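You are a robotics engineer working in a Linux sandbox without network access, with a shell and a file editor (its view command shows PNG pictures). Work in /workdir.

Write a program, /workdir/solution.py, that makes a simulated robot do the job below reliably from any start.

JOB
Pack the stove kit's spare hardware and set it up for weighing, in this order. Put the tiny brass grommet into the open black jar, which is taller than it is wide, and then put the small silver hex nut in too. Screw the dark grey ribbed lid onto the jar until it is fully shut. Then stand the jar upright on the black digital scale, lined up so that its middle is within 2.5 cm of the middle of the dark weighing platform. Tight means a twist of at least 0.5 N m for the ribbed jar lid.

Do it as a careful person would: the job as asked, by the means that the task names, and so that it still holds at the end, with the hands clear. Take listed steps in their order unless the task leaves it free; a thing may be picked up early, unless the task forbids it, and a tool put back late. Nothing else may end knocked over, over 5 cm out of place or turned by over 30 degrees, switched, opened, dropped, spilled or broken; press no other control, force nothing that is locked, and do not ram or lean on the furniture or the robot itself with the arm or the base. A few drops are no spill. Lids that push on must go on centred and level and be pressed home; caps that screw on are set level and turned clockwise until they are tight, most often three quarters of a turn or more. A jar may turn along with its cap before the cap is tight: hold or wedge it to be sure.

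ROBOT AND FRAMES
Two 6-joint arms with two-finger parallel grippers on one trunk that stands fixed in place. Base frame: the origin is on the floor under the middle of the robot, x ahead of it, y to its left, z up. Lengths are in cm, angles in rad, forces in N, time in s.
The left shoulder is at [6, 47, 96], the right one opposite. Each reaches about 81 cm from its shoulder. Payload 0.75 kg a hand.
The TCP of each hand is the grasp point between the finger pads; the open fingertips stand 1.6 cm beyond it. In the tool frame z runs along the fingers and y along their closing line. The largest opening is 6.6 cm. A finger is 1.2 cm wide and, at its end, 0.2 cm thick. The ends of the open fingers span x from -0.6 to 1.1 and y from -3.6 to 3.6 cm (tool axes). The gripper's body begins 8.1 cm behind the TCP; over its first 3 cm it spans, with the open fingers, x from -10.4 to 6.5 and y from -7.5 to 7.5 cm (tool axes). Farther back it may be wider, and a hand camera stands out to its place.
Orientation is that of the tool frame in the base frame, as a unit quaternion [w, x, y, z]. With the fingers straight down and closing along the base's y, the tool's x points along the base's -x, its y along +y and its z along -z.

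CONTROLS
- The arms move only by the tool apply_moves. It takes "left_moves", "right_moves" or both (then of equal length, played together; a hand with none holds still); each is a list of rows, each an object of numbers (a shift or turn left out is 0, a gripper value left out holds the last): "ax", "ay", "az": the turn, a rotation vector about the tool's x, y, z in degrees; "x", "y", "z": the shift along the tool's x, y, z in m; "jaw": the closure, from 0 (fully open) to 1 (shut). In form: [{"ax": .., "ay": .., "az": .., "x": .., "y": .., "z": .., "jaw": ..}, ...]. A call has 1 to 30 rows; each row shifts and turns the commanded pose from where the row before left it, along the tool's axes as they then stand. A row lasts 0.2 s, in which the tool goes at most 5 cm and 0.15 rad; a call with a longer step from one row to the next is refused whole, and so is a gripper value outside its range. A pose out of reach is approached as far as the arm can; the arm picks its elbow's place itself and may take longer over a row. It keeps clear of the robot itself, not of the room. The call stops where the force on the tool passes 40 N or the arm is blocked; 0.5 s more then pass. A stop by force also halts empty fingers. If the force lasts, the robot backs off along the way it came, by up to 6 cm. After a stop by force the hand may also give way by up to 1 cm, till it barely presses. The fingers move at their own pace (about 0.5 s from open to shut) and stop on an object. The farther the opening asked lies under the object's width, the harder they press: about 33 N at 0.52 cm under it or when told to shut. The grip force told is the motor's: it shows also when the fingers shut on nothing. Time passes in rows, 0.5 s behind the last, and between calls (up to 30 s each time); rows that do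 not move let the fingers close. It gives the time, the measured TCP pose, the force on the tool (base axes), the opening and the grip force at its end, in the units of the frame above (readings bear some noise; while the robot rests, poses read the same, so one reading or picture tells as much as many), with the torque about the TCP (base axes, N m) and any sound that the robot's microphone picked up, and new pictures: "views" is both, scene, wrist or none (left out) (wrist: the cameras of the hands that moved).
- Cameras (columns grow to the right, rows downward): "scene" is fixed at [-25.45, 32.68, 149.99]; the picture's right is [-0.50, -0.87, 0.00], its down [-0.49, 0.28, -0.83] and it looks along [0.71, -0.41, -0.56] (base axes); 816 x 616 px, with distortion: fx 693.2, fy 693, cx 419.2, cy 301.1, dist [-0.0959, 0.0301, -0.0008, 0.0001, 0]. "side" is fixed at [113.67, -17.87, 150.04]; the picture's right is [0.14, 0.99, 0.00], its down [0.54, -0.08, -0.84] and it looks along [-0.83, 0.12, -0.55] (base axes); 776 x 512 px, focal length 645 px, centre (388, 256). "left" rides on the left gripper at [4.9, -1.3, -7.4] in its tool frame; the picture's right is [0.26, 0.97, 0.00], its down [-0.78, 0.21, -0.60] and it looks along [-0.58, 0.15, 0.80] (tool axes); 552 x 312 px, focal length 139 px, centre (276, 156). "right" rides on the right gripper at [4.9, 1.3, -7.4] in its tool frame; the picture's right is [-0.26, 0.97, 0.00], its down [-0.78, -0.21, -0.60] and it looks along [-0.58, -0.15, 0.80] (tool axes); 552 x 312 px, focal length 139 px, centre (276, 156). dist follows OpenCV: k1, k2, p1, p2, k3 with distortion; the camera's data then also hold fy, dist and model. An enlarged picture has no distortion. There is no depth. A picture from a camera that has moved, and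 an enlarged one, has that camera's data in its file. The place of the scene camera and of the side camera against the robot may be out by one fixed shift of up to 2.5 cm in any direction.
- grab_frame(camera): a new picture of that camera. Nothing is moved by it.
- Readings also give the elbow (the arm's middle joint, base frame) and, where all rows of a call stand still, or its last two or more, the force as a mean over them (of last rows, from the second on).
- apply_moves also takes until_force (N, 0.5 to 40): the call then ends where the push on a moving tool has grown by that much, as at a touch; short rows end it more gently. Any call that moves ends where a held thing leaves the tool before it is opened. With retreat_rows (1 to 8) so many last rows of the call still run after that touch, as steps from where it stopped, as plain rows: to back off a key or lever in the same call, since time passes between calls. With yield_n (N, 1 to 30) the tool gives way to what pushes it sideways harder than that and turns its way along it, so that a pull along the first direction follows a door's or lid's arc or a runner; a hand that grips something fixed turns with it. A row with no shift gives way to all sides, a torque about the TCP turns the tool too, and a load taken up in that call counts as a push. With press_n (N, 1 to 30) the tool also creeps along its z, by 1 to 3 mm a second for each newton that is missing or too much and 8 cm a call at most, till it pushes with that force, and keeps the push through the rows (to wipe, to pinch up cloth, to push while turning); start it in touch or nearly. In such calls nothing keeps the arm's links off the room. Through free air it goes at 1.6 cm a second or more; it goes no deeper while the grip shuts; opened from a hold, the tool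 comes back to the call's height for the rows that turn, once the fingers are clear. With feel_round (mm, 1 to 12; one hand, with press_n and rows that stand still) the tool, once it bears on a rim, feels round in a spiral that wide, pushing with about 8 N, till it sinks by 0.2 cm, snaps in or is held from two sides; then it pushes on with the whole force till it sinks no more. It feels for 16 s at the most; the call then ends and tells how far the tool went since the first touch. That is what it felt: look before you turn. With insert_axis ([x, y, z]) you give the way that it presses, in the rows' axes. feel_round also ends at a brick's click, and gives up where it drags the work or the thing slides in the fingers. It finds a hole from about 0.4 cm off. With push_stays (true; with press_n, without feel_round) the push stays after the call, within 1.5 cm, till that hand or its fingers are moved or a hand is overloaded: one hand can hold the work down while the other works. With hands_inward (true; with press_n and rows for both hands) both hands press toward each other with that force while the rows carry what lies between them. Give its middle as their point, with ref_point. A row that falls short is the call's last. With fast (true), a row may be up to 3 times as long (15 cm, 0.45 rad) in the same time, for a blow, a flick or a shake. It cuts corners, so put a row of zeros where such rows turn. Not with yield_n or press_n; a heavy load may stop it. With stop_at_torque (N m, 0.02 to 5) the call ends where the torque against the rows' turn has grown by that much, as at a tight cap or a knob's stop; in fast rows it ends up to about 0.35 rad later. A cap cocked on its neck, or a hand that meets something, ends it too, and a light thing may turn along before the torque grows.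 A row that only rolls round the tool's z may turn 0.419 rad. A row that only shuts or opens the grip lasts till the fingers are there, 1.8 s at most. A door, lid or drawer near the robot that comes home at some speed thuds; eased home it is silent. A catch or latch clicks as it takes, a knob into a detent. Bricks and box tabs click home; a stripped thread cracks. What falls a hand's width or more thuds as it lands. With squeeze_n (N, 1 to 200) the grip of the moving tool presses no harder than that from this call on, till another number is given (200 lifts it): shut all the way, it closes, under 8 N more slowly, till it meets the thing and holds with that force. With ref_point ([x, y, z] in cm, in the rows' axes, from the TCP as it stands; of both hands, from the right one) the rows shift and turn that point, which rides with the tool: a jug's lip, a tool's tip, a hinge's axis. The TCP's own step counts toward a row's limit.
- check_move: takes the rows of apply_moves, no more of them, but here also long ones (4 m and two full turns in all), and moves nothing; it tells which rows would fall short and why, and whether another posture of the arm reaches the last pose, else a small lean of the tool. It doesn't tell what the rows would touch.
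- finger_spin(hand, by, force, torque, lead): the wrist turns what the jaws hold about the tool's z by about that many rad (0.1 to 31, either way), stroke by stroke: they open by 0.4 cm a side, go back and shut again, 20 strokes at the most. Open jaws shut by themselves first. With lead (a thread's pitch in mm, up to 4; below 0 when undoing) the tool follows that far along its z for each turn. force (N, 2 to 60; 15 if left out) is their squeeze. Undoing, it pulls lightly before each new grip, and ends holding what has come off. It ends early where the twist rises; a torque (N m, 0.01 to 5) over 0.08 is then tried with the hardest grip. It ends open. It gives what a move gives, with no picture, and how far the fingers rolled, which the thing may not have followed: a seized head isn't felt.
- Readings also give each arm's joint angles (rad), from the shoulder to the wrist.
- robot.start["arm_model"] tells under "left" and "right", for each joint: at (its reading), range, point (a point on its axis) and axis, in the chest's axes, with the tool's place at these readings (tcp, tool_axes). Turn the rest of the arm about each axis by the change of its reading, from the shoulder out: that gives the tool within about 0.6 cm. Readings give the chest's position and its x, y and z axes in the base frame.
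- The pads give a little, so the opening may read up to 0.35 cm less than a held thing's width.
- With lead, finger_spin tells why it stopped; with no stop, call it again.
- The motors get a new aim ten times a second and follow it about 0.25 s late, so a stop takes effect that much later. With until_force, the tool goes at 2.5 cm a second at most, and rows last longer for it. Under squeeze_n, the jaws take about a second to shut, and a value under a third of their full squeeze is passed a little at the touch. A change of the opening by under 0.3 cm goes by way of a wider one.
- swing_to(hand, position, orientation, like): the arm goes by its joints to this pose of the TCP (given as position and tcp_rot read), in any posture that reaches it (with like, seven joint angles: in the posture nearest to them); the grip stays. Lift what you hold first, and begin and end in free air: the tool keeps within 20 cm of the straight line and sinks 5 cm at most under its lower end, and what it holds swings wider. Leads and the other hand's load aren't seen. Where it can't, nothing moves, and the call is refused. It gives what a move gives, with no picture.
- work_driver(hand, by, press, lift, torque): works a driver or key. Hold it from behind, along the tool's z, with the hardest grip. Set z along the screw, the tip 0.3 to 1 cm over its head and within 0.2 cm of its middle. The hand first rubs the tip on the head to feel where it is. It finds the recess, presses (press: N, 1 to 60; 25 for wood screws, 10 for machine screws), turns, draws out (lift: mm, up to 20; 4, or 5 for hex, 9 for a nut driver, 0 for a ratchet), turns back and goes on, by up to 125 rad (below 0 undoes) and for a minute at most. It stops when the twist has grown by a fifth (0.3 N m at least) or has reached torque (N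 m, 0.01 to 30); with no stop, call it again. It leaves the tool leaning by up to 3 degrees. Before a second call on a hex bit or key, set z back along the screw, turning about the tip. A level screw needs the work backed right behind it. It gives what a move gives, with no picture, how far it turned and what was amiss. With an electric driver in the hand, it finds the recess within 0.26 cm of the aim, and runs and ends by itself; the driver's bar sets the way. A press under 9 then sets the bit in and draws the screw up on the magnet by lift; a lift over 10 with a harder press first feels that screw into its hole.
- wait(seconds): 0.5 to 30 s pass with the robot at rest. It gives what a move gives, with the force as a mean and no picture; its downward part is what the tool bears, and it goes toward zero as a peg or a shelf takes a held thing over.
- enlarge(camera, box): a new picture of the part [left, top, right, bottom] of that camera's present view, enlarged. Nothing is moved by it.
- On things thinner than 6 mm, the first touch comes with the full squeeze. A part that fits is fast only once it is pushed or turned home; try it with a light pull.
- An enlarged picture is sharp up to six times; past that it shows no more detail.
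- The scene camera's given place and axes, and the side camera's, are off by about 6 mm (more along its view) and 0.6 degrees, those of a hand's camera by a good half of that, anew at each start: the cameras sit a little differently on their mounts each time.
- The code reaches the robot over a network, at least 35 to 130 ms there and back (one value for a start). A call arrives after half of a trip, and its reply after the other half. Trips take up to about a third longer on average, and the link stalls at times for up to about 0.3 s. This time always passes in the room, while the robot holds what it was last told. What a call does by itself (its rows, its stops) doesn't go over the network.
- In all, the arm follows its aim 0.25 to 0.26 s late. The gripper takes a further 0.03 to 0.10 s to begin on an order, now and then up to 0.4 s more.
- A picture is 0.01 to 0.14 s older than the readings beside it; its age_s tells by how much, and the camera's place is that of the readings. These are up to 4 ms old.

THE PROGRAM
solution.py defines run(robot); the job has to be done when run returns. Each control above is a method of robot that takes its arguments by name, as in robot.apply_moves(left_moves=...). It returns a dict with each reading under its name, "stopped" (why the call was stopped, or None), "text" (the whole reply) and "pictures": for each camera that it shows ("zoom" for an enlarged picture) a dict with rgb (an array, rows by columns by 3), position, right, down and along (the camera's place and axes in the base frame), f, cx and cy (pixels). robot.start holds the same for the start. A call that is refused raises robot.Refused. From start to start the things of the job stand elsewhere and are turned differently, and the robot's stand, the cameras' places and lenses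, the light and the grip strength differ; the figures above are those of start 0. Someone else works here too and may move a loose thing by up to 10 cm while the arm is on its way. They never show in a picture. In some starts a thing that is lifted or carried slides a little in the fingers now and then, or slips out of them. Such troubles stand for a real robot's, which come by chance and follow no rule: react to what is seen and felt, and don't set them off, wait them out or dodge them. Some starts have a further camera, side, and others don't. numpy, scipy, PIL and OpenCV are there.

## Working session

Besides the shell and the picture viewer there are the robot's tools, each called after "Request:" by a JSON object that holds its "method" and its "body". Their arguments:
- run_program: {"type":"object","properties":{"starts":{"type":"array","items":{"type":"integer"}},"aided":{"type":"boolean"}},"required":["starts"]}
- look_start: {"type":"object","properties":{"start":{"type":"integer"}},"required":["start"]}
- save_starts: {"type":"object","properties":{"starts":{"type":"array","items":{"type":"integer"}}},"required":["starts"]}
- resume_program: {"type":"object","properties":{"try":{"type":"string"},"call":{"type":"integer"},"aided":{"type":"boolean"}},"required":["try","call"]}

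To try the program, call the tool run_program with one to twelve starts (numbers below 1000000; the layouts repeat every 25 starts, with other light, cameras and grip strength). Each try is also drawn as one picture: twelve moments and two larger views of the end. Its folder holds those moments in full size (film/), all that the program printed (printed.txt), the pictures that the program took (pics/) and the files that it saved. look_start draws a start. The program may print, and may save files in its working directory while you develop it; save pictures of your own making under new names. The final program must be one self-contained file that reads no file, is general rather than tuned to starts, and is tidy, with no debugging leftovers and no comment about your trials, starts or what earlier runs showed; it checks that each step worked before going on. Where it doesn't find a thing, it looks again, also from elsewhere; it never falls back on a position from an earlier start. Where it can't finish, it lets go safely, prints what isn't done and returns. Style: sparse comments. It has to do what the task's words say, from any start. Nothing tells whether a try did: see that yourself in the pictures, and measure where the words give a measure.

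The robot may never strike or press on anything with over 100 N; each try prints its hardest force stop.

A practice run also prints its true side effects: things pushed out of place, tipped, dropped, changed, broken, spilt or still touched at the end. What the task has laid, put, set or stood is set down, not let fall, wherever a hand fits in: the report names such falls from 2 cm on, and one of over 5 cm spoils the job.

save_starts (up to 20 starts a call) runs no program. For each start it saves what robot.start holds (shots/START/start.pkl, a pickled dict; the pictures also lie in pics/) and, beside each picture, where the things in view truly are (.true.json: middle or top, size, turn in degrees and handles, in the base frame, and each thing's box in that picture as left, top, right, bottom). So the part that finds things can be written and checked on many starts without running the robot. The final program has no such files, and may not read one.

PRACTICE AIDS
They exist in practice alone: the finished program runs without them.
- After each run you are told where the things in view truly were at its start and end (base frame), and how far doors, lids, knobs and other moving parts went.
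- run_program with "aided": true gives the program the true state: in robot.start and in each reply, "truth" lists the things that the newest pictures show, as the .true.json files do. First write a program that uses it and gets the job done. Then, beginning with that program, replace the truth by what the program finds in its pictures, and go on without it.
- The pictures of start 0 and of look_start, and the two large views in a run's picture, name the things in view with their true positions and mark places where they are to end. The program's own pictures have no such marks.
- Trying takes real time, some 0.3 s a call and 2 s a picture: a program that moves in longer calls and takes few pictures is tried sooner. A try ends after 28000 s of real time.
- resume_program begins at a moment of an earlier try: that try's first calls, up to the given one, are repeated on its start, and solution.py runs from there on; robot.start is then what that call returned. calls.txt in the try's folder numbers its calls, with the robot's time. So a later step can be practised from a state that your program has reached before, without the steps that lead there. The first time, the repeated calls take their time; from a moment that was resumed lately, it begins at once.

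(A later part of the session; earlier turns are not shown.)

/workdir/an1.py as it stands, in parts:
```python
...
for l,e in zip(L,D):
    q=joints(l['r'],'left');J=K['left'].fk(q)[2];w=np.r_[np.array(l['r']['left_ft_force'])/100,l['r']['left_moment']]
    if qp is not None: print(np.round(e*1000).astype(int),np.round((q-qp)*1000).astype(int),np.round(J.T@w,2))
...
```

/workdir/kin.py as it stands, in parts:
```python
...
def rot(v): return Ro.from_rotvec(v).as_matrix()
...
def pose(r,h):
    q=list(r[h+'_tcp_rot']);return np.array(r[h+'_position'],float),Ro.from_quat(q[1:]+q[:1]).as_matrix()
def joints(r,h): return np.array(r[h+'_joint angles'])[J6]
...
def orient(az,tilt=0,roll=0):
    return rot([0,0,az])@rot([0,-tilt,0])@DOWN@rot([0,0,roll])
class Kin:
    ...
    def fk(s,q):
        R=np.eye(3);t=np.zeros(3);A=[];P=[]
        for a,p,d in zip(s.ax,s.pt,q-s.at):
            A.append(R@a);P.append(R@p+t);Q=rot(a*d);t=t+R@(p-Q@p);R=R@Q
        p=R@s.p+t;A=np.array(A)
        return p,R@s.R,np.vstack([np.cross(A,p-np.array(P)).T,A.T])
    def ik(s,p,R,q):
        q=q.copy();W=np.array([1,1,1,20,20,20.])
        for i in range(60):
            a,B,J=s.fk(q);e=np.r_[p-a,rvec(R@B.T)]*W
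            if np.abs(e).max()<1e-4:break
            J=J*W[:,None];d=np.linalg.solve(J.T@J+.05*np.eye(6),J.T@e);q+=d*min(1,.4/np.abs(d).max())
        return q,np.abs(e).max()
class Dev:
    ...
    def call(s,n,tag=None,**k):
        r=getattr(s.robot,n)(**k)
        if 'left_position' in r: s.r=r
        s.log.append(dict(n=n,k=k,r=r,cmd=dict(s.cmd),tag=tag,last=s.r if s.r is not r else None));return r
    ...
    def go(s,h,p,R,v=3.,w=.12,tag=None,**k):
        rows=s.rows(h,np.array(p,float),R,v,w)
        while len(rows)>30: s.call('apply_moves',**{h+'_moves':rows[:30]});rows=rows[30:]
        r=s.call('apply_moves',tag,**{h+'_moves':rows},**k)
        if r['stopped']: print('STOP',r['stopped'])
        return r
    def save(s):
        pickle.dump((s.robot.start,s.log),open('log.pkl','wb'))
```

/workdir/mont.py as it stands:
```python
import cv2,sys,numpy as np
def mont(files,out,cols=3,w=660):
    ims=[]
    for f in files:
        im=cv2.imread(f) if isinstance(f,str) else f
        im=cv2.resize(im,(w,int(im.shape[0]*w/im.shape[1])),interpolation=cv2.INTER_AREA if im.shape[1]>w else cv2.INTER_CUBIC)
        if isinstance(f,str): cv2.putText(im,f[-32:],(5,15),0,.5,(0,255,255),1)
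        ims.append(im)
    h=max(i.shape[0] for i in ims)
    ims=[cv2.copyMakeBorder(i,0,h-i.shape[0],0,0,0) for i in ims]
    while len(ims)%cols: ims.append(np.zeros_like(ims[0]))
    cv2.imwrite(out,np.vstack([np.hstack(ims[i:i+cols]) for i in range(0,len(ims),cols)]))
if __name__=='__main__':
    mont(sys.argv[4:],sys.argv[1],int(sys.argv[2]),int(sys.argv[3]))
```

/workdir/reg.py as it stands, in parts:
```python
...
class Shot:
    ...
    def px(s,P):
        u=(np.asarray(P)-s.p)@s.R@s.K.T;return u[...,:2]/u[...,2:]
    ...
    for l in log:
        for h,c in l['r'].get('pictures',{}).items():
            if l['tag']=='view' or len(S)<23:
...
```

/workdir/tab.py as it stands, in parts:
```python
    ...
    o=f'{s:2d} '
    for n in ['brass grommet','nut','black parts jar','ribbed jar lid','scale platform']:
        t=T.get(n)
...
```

```bash
cd /workdir; grep -v -E "^(right|chest|left_el|left_gri|left_jo|left_tcp|time_s|left joints)" runs/005_start3/out.txt | sed 's/  */ /g; s/ None//'
```

```text
swing 1.6 [ -4 -26 7 2 -7 -8] [-389 -241 685 -2 -431 -848] [ 0.09 -0.13 -0.53] [11.2, -6.8, 3.6]
q0 [ 0.464 -0.276 2.066 0. 1.353 -0.001]
0.040 2.6 [8 1 5 3 4 6] [28 13 42 39 29 26] [0.277 0.11 0.177] [2.2, 0.1, 4.6]
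0.045 3.4 [6 1 6 3 2 7] [7 5 4 5 7 4] [0.243 0.091 0.155] [1.6, 0.6, 5.0]
0.050 4.3 [4 3 6 3 0 9] [7 3 5 5 7 3] [0.23 0.088 0.189] [2.5, -1.5, 4.6]
0.052 5.1 [6 3 3 0 2 6] [0 2 5 5 0 5] [0.168 0.068 0.12 ] [2.0, 0.7, 5.2]
0.054 5.9 [ 0 1 3 3 4 -1] [ 8 4 2 -1 0 9] [ 0.076 -0.013 0.082] [4.0, -1.5, 4.1]
wait 8.5 [ 0 1 1 3 4 -1] [0 0 2 0 0 0] [ 0.036 -0.003 0.032] [2.0, 0.6, 3.6]
-0.040 9.9 [ -2 -21 -14 -2 -3 -1] [-92 -72 -79 -89 -87 -94] [-0.309 0.056 -1.117] [-1.1, 0.9, -7.2]
-0.045 10.7 [ -2 -21 -18 -1 -3 -4] [-5 -5 -1 -6 -5 -2] [-0.362 0.103 -1.148] [-0.3, -0.6, -7.1]
-0.050 11.5 [ 2 -24 -14 -6 -3 0] [-9 -2 -9 0 -5 -9] [-0.231 0.036 -1.133] [-0.4, -1.2, -6.5]
-0.052 12.3 [ 2 -23 -14 -5 -1 -2] [-2 -3 -2 -3 -4 0] [-0.214 0.017 -1.095] [1.7, -2.7, -5.0]
-0.054 13.1 [ 2 -23 -14 -3 -3 -3] [-2 -2 -2 -4 0 -1] [-0.246 0.097 -1.147] [-1.8, -1.1, -8.3]
wait 15.8 [ 2 -21 -13 -2 -3 -3] [ 0 -2 -1 -1 0 0] [-0.156 0.077 -1.037] [0.5, -1.7, -6.2]
0.040 17.0 [8 7 3 7 2 8] [88 66 78 85 89 83] [0.237 0.26 0.217] [3.0, -0.3, 5.1]
0.045 17.8 [3 3 3 7 3 6] [10 9 5 5 4 7] [0.193 0.151 0.125] [2.3, -0.4, 4.1]
0.050 18.6 [8 4 2 3 2 4] [0 4 6 9 6 7] [0.18 0.148 0.179] [2.5, 0.1, 4.3]
0.052 19.4 [ 6 5 -1 0 4 6] [4 1 5 5 0 0] [0.118 0.138 0.08 ] [2.6, 0.4, 5.5]
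0.054 20.2 [ 3 5 -2 2 6 2] [5 2 3 0 0 6] [0.066 0.117 0.052] [3.6, -0.7, 4.8]
wait 22.9 [ 1 5 -4 2 4 1] [2 0 2 0 2 1] [ 0.006 0.107 -0.018] [1.9, 0.8, 3.9]
dither 26.5 [ 1 -12 -4 0 0 -1] [-54 -37 -54 -52 -50 -52] [-0.05 0.07 -0.46] [3.3, -2.3, 2.5]
swing 28.0 [ 5 -3 -16 -2 2 1] [ 195 426 -618 2 193 -2] [-0.14 0.29 -0.62] [-11.7, 11.0, -7.5]
q0 [ 0.663 0.159 1.436 0. 1.548 -0.001]
0.040 29.0 [ 5 -3 5 5 3 2] [40 40 19 33 39 39] [ 0.342 0.101 -0.008] [2.1, -1.2, 4.7]
0.045 30.0 [ 5 -9 6 0 -2 2] [ 5 11 4 10 10 5] [ 0.21 0.051 -0.183] [-2.4, 1.1, 2.3]
0.050 30.8 [ 4 -6 4 5 3 4] [6 2 7 0 0 3] [ 0.31 0.117 -0.102] [3.3, -1.0, 4.9]
0.052 31.6 [ 5 -5 4 1 1 4] [1 1 2 6 4 2] [ 0.257 0.044 -0.13 ] [1.3, -1.6, 4.9]
0.054 32.5 [ 3 -3 1 2 3 4] [4 0 5 1 0 2] [ 0.213 0.07 -0.147] [3.8, -2.5, 5.6]
wait 35.1 [ 1 -5 -1 2 3 2] [2 2 2 0 0 2] [ 0.133 0.08 -0.227] [0.4, -0.5, 2.9]
-0.040 36.5 [ 0 -36 -11 -3 -7 -3] [-93 -63 -84 -89 -84 -89] [-0.04 -0.049 -1.93 ] [-0.5, -0.1, -7.5]
-0.045 37.3 [ -2 -40 -7 -3 -8 -2] [-3 -1 -9 -5 -4 -6] [ 0.016 -0.116 -1.928] [1.7, -1.5, -5.1]
-0.050 38.2 [ -1 -38 -10 -6 -8 -6] [-6 -7 -2 -2 -5 -1] [-0.064 -0.176 -1.981] [-1.0, 0.0, -7.7]
-0.052 39.0 [ -3 -33 -11 2 -1 -6] [ 0 -7 -1 -10 -9 -2] [ 0.065 -0.13 -1.779] [6.4, -5.0, -0.2]
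-0.054 39.8 [ -4 -35 -9 2 -3 -8] [-1 0 -4 -2 0 0] [ 0.035 -0.184 -1.808] [-4.1, 1.2, -9.2]
wait 42.4 [ -4 -35 -4 2 -5 -8] [ 0 0 -5 0 2 0] [ 0.115 -0.184 -1.618] [-2.8, 1.6, -8.8]
0.040 43.9 [ 5 -3 5 2 3 1] [85 62 85 94 86 85] [ 0.292 0.031 -0.008] [3.4, -1.3, 5.1]
0.045 44.7 [-1 0 1 5 3 -3] [11 2 9 2 5 9] [ 0.11 -0.009 -0.043] [2.2, -1.4, 4.5]
0.050 45.5 [ 1 -4 1 3 3 0] [3 9 5 7 5 2] [ 0.15 0.017 -0.142] [1.3, 0.7, 3.1]
0.052 46.3 [ 3 -2 -4 5 5 0] [0 0 7 0 0 2] [ 0.127 0.134 -0.22 ] [4.4, -1.8, 6.2]
0.054 47.1 [ 3 0 -2 0 7 2] [2 0 0 7 0 0] [ 0.153 0.07 -0.117] [3.2, -2.1, 5.4]
wait 49.8 [ 3 -2 -4 0 7 2] [0 2 2 0 0 0] [ 0.103 0.09 -0.187] [2.1, -0.6, 4.2]
dither 53.4 [ -2 -16 -7 0 -2 1] [-49 -40 -51 -54 -45 -53] [-0.09 -0.03 -0.85] [-2.8, 1.8, -2.6]
```

```bash
cd /workdir; cat > solution.py <<'E'
import sys; sys.path.insert(0,'/workdir')
from kin import *
from reg import Shot
def run(robot):
    d=Dev(robot); D=np.radians; h='left';K=d.kin[h]
    out=open('out.txt','w')
    sc=Shot(robot.start['pictures']['scene'])
    def zoom(P,r,tag):
        u=sc.px(P);k=sc.K[0,0]*r/np.linalg.norm(P-sc.p)
        d.call('enlarge',tag,camera='scene',box=[int(v) for v in np.clip([u[0]-k*1.33,u[1]-k,u[0]+k*1.33,u[1]+k],0,[816,616,816,616])])
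    def rep(t):
        q=joints(d.r,h);qc,_=K.ik(*d.cmd[h],q)
        print(t,d.r['time_s'],np.round((qc-q)*1000).astype(int),np.round((q-rep.q)*1000).astype(int),np.array(d.r['left_position']),d.r['left_ft_force'],d.r['stopped'],file=out);rep.q=q
    rep.q=joints(d.r,h)
    def swing(p,R):
        x=Ro.from_matrix(R).as_quat();d.cmd[h]=(np.array(p,float),R)
        d.call('swing_to',hand=h,position=list(map(float,p)),orientation=[float(x[3]),*map(float,x[:3])]);rep('swing')
    for t in robot.start['truth']:
        if t['name'] in('brass grommet','nut','black parts jar','ribbed jar lid'): zoom(np.array(t['centre']),5,t['name'])
    d.call('apply_moves',left_moves=[{'jaw':.77}])
    for az in (0,-90):
        d.go(h,[34,22,110],orient(D(az)));zoom(np.array([34,22,118.]),11,'g');zoom(np.array([34,22,113.]),6,'g')
    swing([36,28,100],orient(D(-30)))
    d.go(h,[36,28,90],orient(D(-30)));rep('down')
    for f in (3,5,10):
        d.call('apply_moves',left_moves=[{'z':.003}]*15,until_force=f);rep('touch');print([l for l in d.r['text'].split('\n') if not l.startswith(('right','chest','left_'))],file=out)
        d.call('apply_moves',left_moves=[{}]);rep('still')
        for i in range(3):d.call('apply_moves',left_moves=[{'z':-.01}]);rep('up')
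    d.call('apply_moves',left_moves=[{'z':-.03}]*3);rep('up')
    for base,t in (([32,0,104],0),([55,12,102],55)):
        az=np.arctan2(base[1]-47,base[0]-6)
        swing(base,orient(az,D(t)))
        q0,_=K.ik(*d.cmd[h],joints(d.r,h));print('q0',q0,file=out)
        for sg in (1,-1):
          for a in (.04,.045,.05):
            p,R,_=K.fk(q0+sg*a*np.array([1,1,1,1,1,1]));d.go(h,p,R);rep(f'{sg*a:.3f}')
          for i in range(3):d.call('apply_moves',left_moves=[{}]);rep('still')
    d.save()
E
```

```text
(no output)
```

Request:
{"method": "run_program", "body": {"starts": [6], "aided": true}}

```text
start 6: the program ran to its end; ended at 57 s after 55 calls; force stops 0; side effects: none; picture: runs/006_start6/film.png
truly, at the start (base frame, cm): brass grommet middle [34.1, 15.8, 86.4], turned -106.0 degrees; black parts jar middle [48.9, 13.7, 89.8], turned -95.0 degrees; nut middle [36.8, 7.3, 86.4], turned 165.0 degrees; scale platform top [67.2, 14.0, 87.8], turned -90.0 degrees; shallow black cup middle [57.8, 31.6, 87.1], turned -90.0 degrees; scale power button middle [59.2, 18.3, 87.6], slid to -0.0 (shut 0.0, open 0.2); ribbed jar lid middle [48.0, 3.0, 86.8], turned -90.0 degrees; scale tare button middle [59.2, 9.7, 87.6], slid to -0.0 (shut 0.0, open 0.2); aluminium pot middle [66.1, 31.3, 89.1], turned -90.0 degrees; aluminium heat sheet middle [64.4, 38.0, 86.1], turned -90.0 degrees; black digital scale middle [65.0, 14.0, 86.9], turned -90.0 degrees; sponge middle [59.0, -31.5, 87.6]
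truly, at the end (base frame, cm): brass grommet middle [34.1, 15.8, 86.4], turned -106.0 degrees; black parts jar middle [48.9, 13.7, 89.8], turned -95.0 degrees; nut middle [36.8, 7.3, 86.4], turned 165.0 degrees; scale platform top [67.2, 14.0, 87.8], turned -90.0 degrees; scale tare button middle [59.2, 9.7, 87.6], slid to -0.0 (shut 0.0, open 0.2); scale power button middle [59.2, 18.3, 87.6], slid to -0.0 (shut 0.0, open 0.2); black digital scale middle [65.0, 14.0, 86.9], turned -90.0 degrees; ribbed jar lid middle [48.0, 3.0, 86.8], turned -90.0 degrees; white bottle cap middle [69.0, 0.5, 86.7], turned -90.0 degrees; shallow black cup middle [57.8, 31.6, 87.1], turned -90.0 degrees; aluminium pot middle [66.1, 31.3, 89.1], turned -90.0 degrees; thermometer probe middle [80.6, 27.2, 98.1], turned -90.0 degrees; enamel mug middle [65.0, -12.0, 90.0], turned -120.0 degrees; dark weighing dish middle [80.3, 16.9, 87.5], turned -90.0 degrees; clear water bottle middle [80.2, 27.9, 95.8], turned -90.0 degrees; braided probe lead middle [81.3, 26.2, 93.7]
truly, parts that move: scale power button slides from 0 (shut) to 2 (open) mm: -0 at the start, -0 to -0 on the way, -0 at the end; scale tare button slides from 0 (shut) to 2 (open) mm: -0 at the start, -0 to -0 on the way, -0 at the end; thermometer power button slides from 0 (shut) to 2 (open) mm: -0 at the start, -0 to -0 on the way, -0 at the end; thermometer unit button slides from 0 (shut) to 2 (open) mm: -0 at the start, -0 to -0 on the way, -0 at the end
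```

```bash
cd /workdir; sed 's/  */ /g; s/ None//' runs/006_start6/out.txt; python3 mont.py v/a.png 3 660 runs/006_start6/pics/*zoom.png
```

```text
swing 8.3 [ -5 -38 5 0 -4 7] [ -91 100 335 0 -407 -625] [36.07 27.79 98.83] [15.7, -11.6, 3.4]
down 9.8 [-1 -1 6 0 -9 5] [ -4 80 208 0 -321 2] [36.03 27.94 90.13] [2.1, -2.1, 7.6]
touch 12.4 [ -1 -41 -32 0 73 5] [ 0 40 38 0 -82 0] [35.97 27.99 87.7 ] [1.5, -0.6, -0.5] stopped in row 10 (left hand): the force on the tool changed by as much as was asked; the commanded pose now lies on the row's line, as far along as the tool got
['time_s: 12.4', "left joints allow a turn about the tool's z of: [2.967, -2.967]", "stopped in row 10 (left hand): the force on the tool changed by as much as was asked; the commanded pose now lies on the row's line, as far along as the tool got"]
still 13.3 [ -1 -41 -32 0 55 -2] [ 0 0 0 0 18 7] [35.7 28.18 87.7 ] [-5.5, 4.5, -1.6]
up 14.1 [ -1 -41 -23 0 26 -2] [ 0 0 -9 0 29 0] [35.44 28.35 87.89] [-4.6, 1.8, -8.2]
up 15.0 [ -1 -34 -6 0 -6 -2] [ 0 -7 -17 0 32 0] [35.46 28.33 88.58] [-2.0, 0.4, -10.1]
up 15.9 [ 0 -18 10 0 -39 -2] [ -1 -16 -16 0 33 0] [35.53 28.29 89.6 ] [-1.7, 0.6, -10.8]
touch 17.2 [ 0 -18 12 -2 -27 -2] [ 0 0 -2 2 -12 0] [35.77 28.12 89.63] [-0.1, -1.4, -0.4] stopped in row 4 (left hand): the force on the tool changed by as much as was asked; the commanded pose now lies on the row's line, as far along as the tool got
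['time_s: 17.2', "left joints allow a turn about the tool's z of: [2.967, -2.967]", "stopped in row 4 (left hand): the force on the tool changed by as much as was asked; the commanded pose now lies on the row's line, as far along as the tool got"]
still 18.1 [ 0 -18 8 0 -14 -2] [ 0 0 4 -2 -13 0] [35.91 28.09 89.53] [8.6, -5.5, 1.9]
up 18.9 [ -1 -18 8 0 -35 -2] [ 1 0 0 0 21 0] [35.51 28.34 89.55] [0.1, 2.0, -10.2]
up 19.8 [ -1 -1 22 0 -70 -2] [ 0 -17 -14 0 35 0] [35.44 28.35 90.56] [-0.3, 0.5, -10.6]
up 20.6 [ -1 13 38 0 -100 -2] [ 0 -14 -16 0 30 0] [35.45 28.35 91.49] [-1.0, 0.0, -10.6]
touch 24.3 [ -1 -25 -13 0 34 -2] [ 0 38 51 0 -134 0] [36.06 27.95 88.74] [2.9, -2.0, 7.6]
['time_s: 24.3', "left joints allow a turn about the tool's z of: [2.967, -2.967]"]
still 25.1 [ -1 -27 -13 0 36 -2] [ 0 2 0 0 -2 0] [36.04 27.96 88.7 ] [2.5, -1.0, 7.5]
up 26.0 [ -1 -27 -13 0 12 -2] [ 0 0 0 0 24 0] [35.63 28.23 88.69] [-3.8, 2.9, -5.4]
up 26.8 [ -1 -25 -2 0 -20 -2] [ 0 -2 -11 0 32 0] [35.43 28.36 89.02] [-1.3, 0.3, -10.6]
up 27.7 [ -1 -8 13 0 -53 -2] [ 0 -17 -15 0 33 0] [35.42 28.36 90.05] [-1.3, 1.9, -10.4]
up 28.9 [ -1 83 214 0 -344 -4] [ 0 -91 -201 0 291 2] [35.9 28.06 98.94] [-0.1, 0.8, -9.3]
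swing 31.4 [ 2 24 -72 0 33 -3] [ 498 806 -1442 0 604 -42] [ 32.09 0.12 103.28] [-10.7, 19.5, -7.2]
q0 [ 1.065 0.87 0.247 0. 2.026 -0.001]
0.040 32.4 [ 0 -6 -10 3 1 2] [ 42 70 -22 37 72 35] [ 29.15 -0.49 100.29] [-8.6, 17.0, -4.6]
0.045 33.5 [ 0 -14 4 1 -4 -1] [ 5 13 -9 7 10 8] [28.79 -0.58 99.86] [-7.3, 16.2, -2.3]
0.050 34.6 [ 1 -15 0 3 -1 0] [4 6 9 3 2 4] [28.48 -0.59 99.28] [1.2, -1.8, 2.6]
still 35.5 [ 1 -15 0 3 -1 0] [0 0 0 0 0 0] [28.48 -0.59 99.26] [2.0, -4.1, 5.2]
still 36.3 [ 1 -15 -1 3 -1 0] [0 0 1 0 0 0] [28.47 -0.59 99.24] [2.9, -3.2, 4.6]
still 37.1 [ 1 -15 -1 3 -1 0] [0 0 0 0 0 0] [28.46 -0.62 99.21] [1.6, -3.4, 3.6]
-0.040 38.6 [ -6 -49 -15 -3 -4 -10] [-83 -57 -75 -84 -87 -80] [ 34.61 0.45 104.17] [2.1, -4.2, -5.8]
-0.045 39.4 [ -5 -19 -63 -3 27 -6] [ -6 -35 44 -5 -37 -9] [ 35.12 0.54 104.93] [6.8, -13.3, -0.1]
-0.050 40.2 [ -3 -5 -89 -6 42 -2] [ -7 -21 24 -2 -21 -9] [ 35.55 0.75 105.4 ] [10.2, -17.4, 3.2]
still 41.1 [ -3 -5 -91 -6 44 -2] [ 0 0 2 0 -2 0] [ 35.56 0.76 105.39] [10.0, -17.1, 3.4]
still 42.0 [ -1 -5 -93 -6 44 -2] [-2 0 2 0 0 0] [ 35.56 0.77 105.4 ] [9.8, -17.8, 3.8]
still 42.8 [ -1 -3 -93 -6 44 -2] [ 0 -2 0 0 0 0] [ 35.56 0.78 105.41] [8.7, -16.1, 2.5]
swing 45.5 [ -7 -48 5 17 -8 -17] [ -389 -446 1251 27 -1616 65] [55.02 11.66 99.17] [18.2, -12.3, 0.3]
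q0 [ 0.62 0.326 1.551 0. 0.306 -0.001]
0.040 46.5 [ 4 -6 1 5 2 -3] [29 -2 44 52 30 26] [52.59 10.77 96.98] [4.1, -2.8, 4.0]
0.045 47.4 [ 2 -3 1 -4 -3 9] [ 7 2 5 14 10 -7] [52.12 10.61 96.48] [-1.9, 1.6, 4.3]
0.050 48.4 [ 5 -4 4 -4 0 12] [2 6 2 5 2 2] [51.93 10.51 96.02] [2.7, -0.5, 5.0]
still 49.2 [ 5 -4 2 -4 -2 12] [0 0 2 0 2 0] [51.9 10.56 95.92] [2.9, -2.0, 6.0]
still 50.0 [ 5 -4 2 -4 -2 12] [0 0 0 0 0 0] [51.88 10.56 95.87] [2.9, -1.2, 4.7]
still 50.9 [ 5 -4 1 -4 -2 12] [0 0 1 0 0 0] [51.86 10.54 95.8 ] [2.2, -0.7, 4.0]
-0.040 52.7 [ -3 -46 -14 -12 -12 8] [-82 -48 -75 -82 -80 -86] [ 57.07 13.46 103.36] [-0.3, -0.1, -7.9]
-0.045 53.7 [ -6 -44 -18 9 -6 -13] [ -2 -7 -1 -26 -11 16] [ 57.31 13.69 103.95] [2.4, -1.6, -8.2]
-0.050 54.5 [ -4 -45 -17 23 -6 -28] [ -7 -4 -6 -19 -5 10] [ 57.66 14.02 104.53] [1.1, -1.2, -6.5]
still 55.4 [ -4 -45 -16 30 -6 -30] [ 0 0 -1 -7 0 2] [ 57.7 14.01 104.61] [3.0, -1.3, -6.9]
still 56.2 [ -4 -45 -16 30 -6 -30] [0 0 0 0 0 0] [ 57.71 14.05 104.67] [2.9, -0.9, -5.8]
still 57.0 [ -4 -43 -14 30 -6 -30] [ 0 -2 -2 0 0 0] [ 57.72 14.04 104.76] [3.9, -1.6, -7.3]
```

View /workdir/v/a.png

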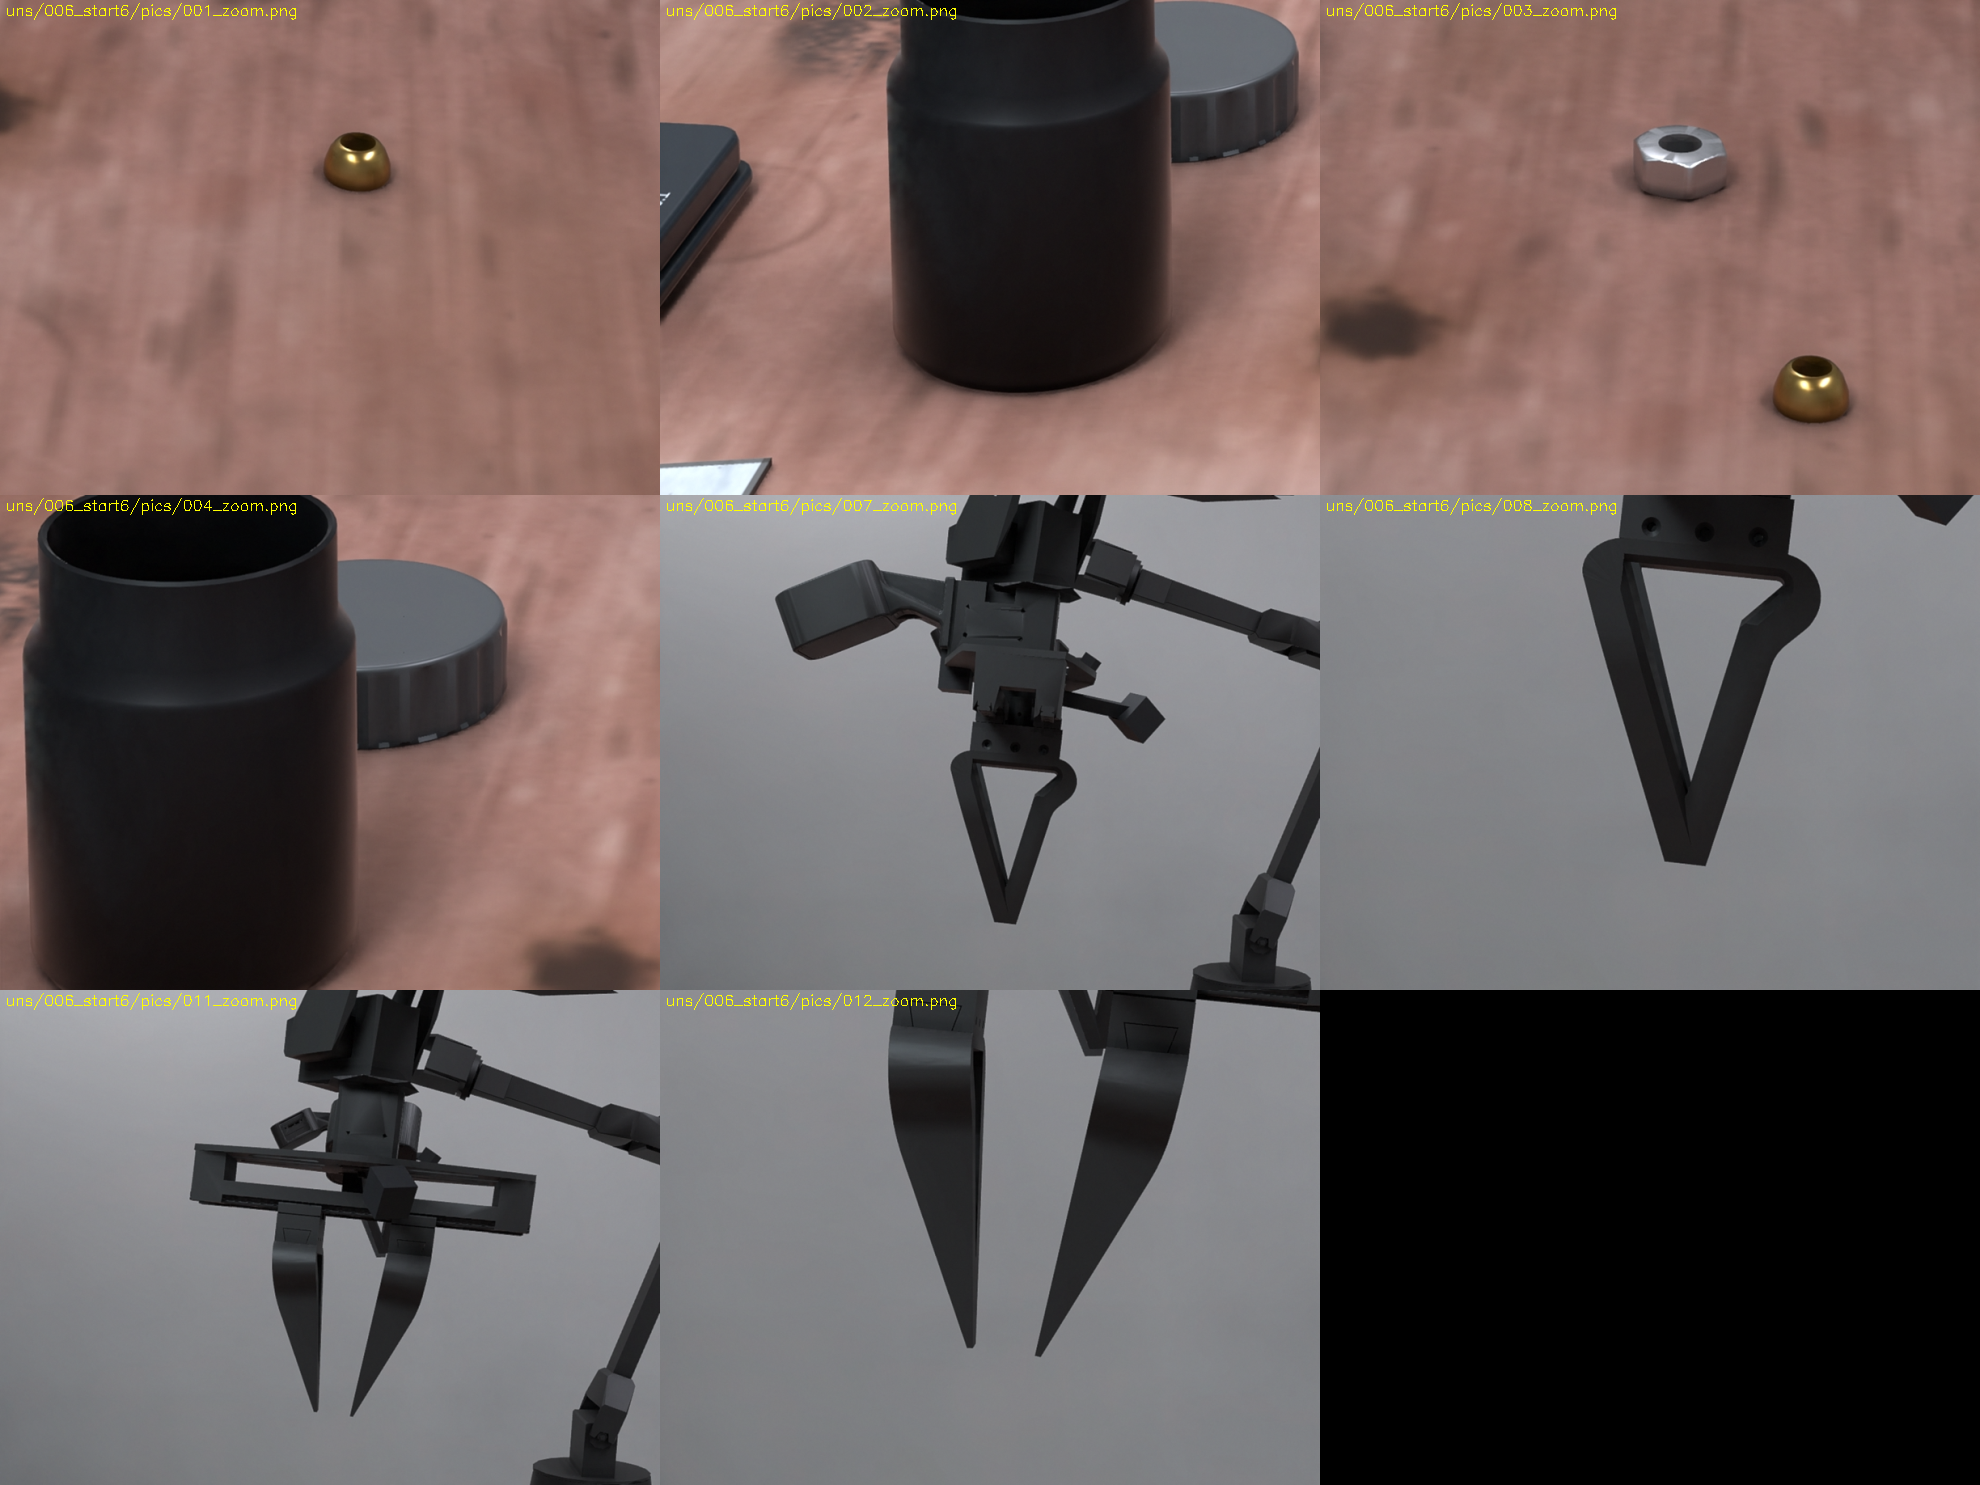

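```bash
cd /workdir; cat > an5.py <<'E'
from kin import *
from reg import Shot
import cv2
st,log=pickle.load(open('runs/006_start6/log.pkl','rb'))
Z=[l for l in log if l['n']=='enlarge']
def rect(s,O,U,V,u0,u1,v0,v1,k=40):
    H=s.K@s.R.T@np.array([U/k,V/k,O+U*u0+V*v0-s.p]).T
    im=cv2.warpPerspective(s.rgb[:,:,::-1].copy(),H,(int((u1-u0)*k),int((v1-v0)*k)),flags=cv2.INTER_CUBIC|cv2.WARP_INVERSE_MAP)
    im=(255*(im/255.)**.6).astype(np.uint8);g=im.copy()
    for u in range(int(u0),int(u1)+1): cv2.line(g,(int((u-u0)*k),0),(int((u-u0)*k),2000),(0,255,255) if u%5==0 else (255,200,0),1);cv2.putText(im,str(u),(int((u-u0)*k)+2,12),0,.4,(0,0,255),1)
    for v in range(int(v0),int(v1)+1): cv2.line(g,(0,int((v-v0)*k)),(2000,int((v-v0)*k)),(0,255,255) if v%5==0 else (255,200,0),1);cv2.putText(im,str(v),(2,int((v-v0)*k)-2),0,.4,(0,0,255),1)
    return cv2.addWeighted(im,.7,g,.3,0)
o=[]
for i,ax in ((4,0),(6,1)):
    s=Shot(Z[i]['r']['pictures']['zoom']);p,R=pose(Z[i]['last'],'left')
    # align on the finger tip
    k=816/660
    tip=(np.array([1005-660,923-495]) if i==4 else np.array([334,1413-990]))*k
    d=s.R@np.linalg.inv(s.K)@np.r_[tip,1];T=p+1.6*R[:,2];T2=s.p+d*((T-s.p)@d/(d@d));print(T2-T)
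    R=rot([0,0,0])@R
    o.append(rect(s,p+T2-T,R[:,ax],R[:,2],-12 if ax==0 else -10,9,-17,3))
cv2.imwrite('v/a.png',np.hstack(o))
E
python3 an5.py
```

```text
[-0.549 -0.278  1.584]
[-0.261 -0.298  1.71 ]
```

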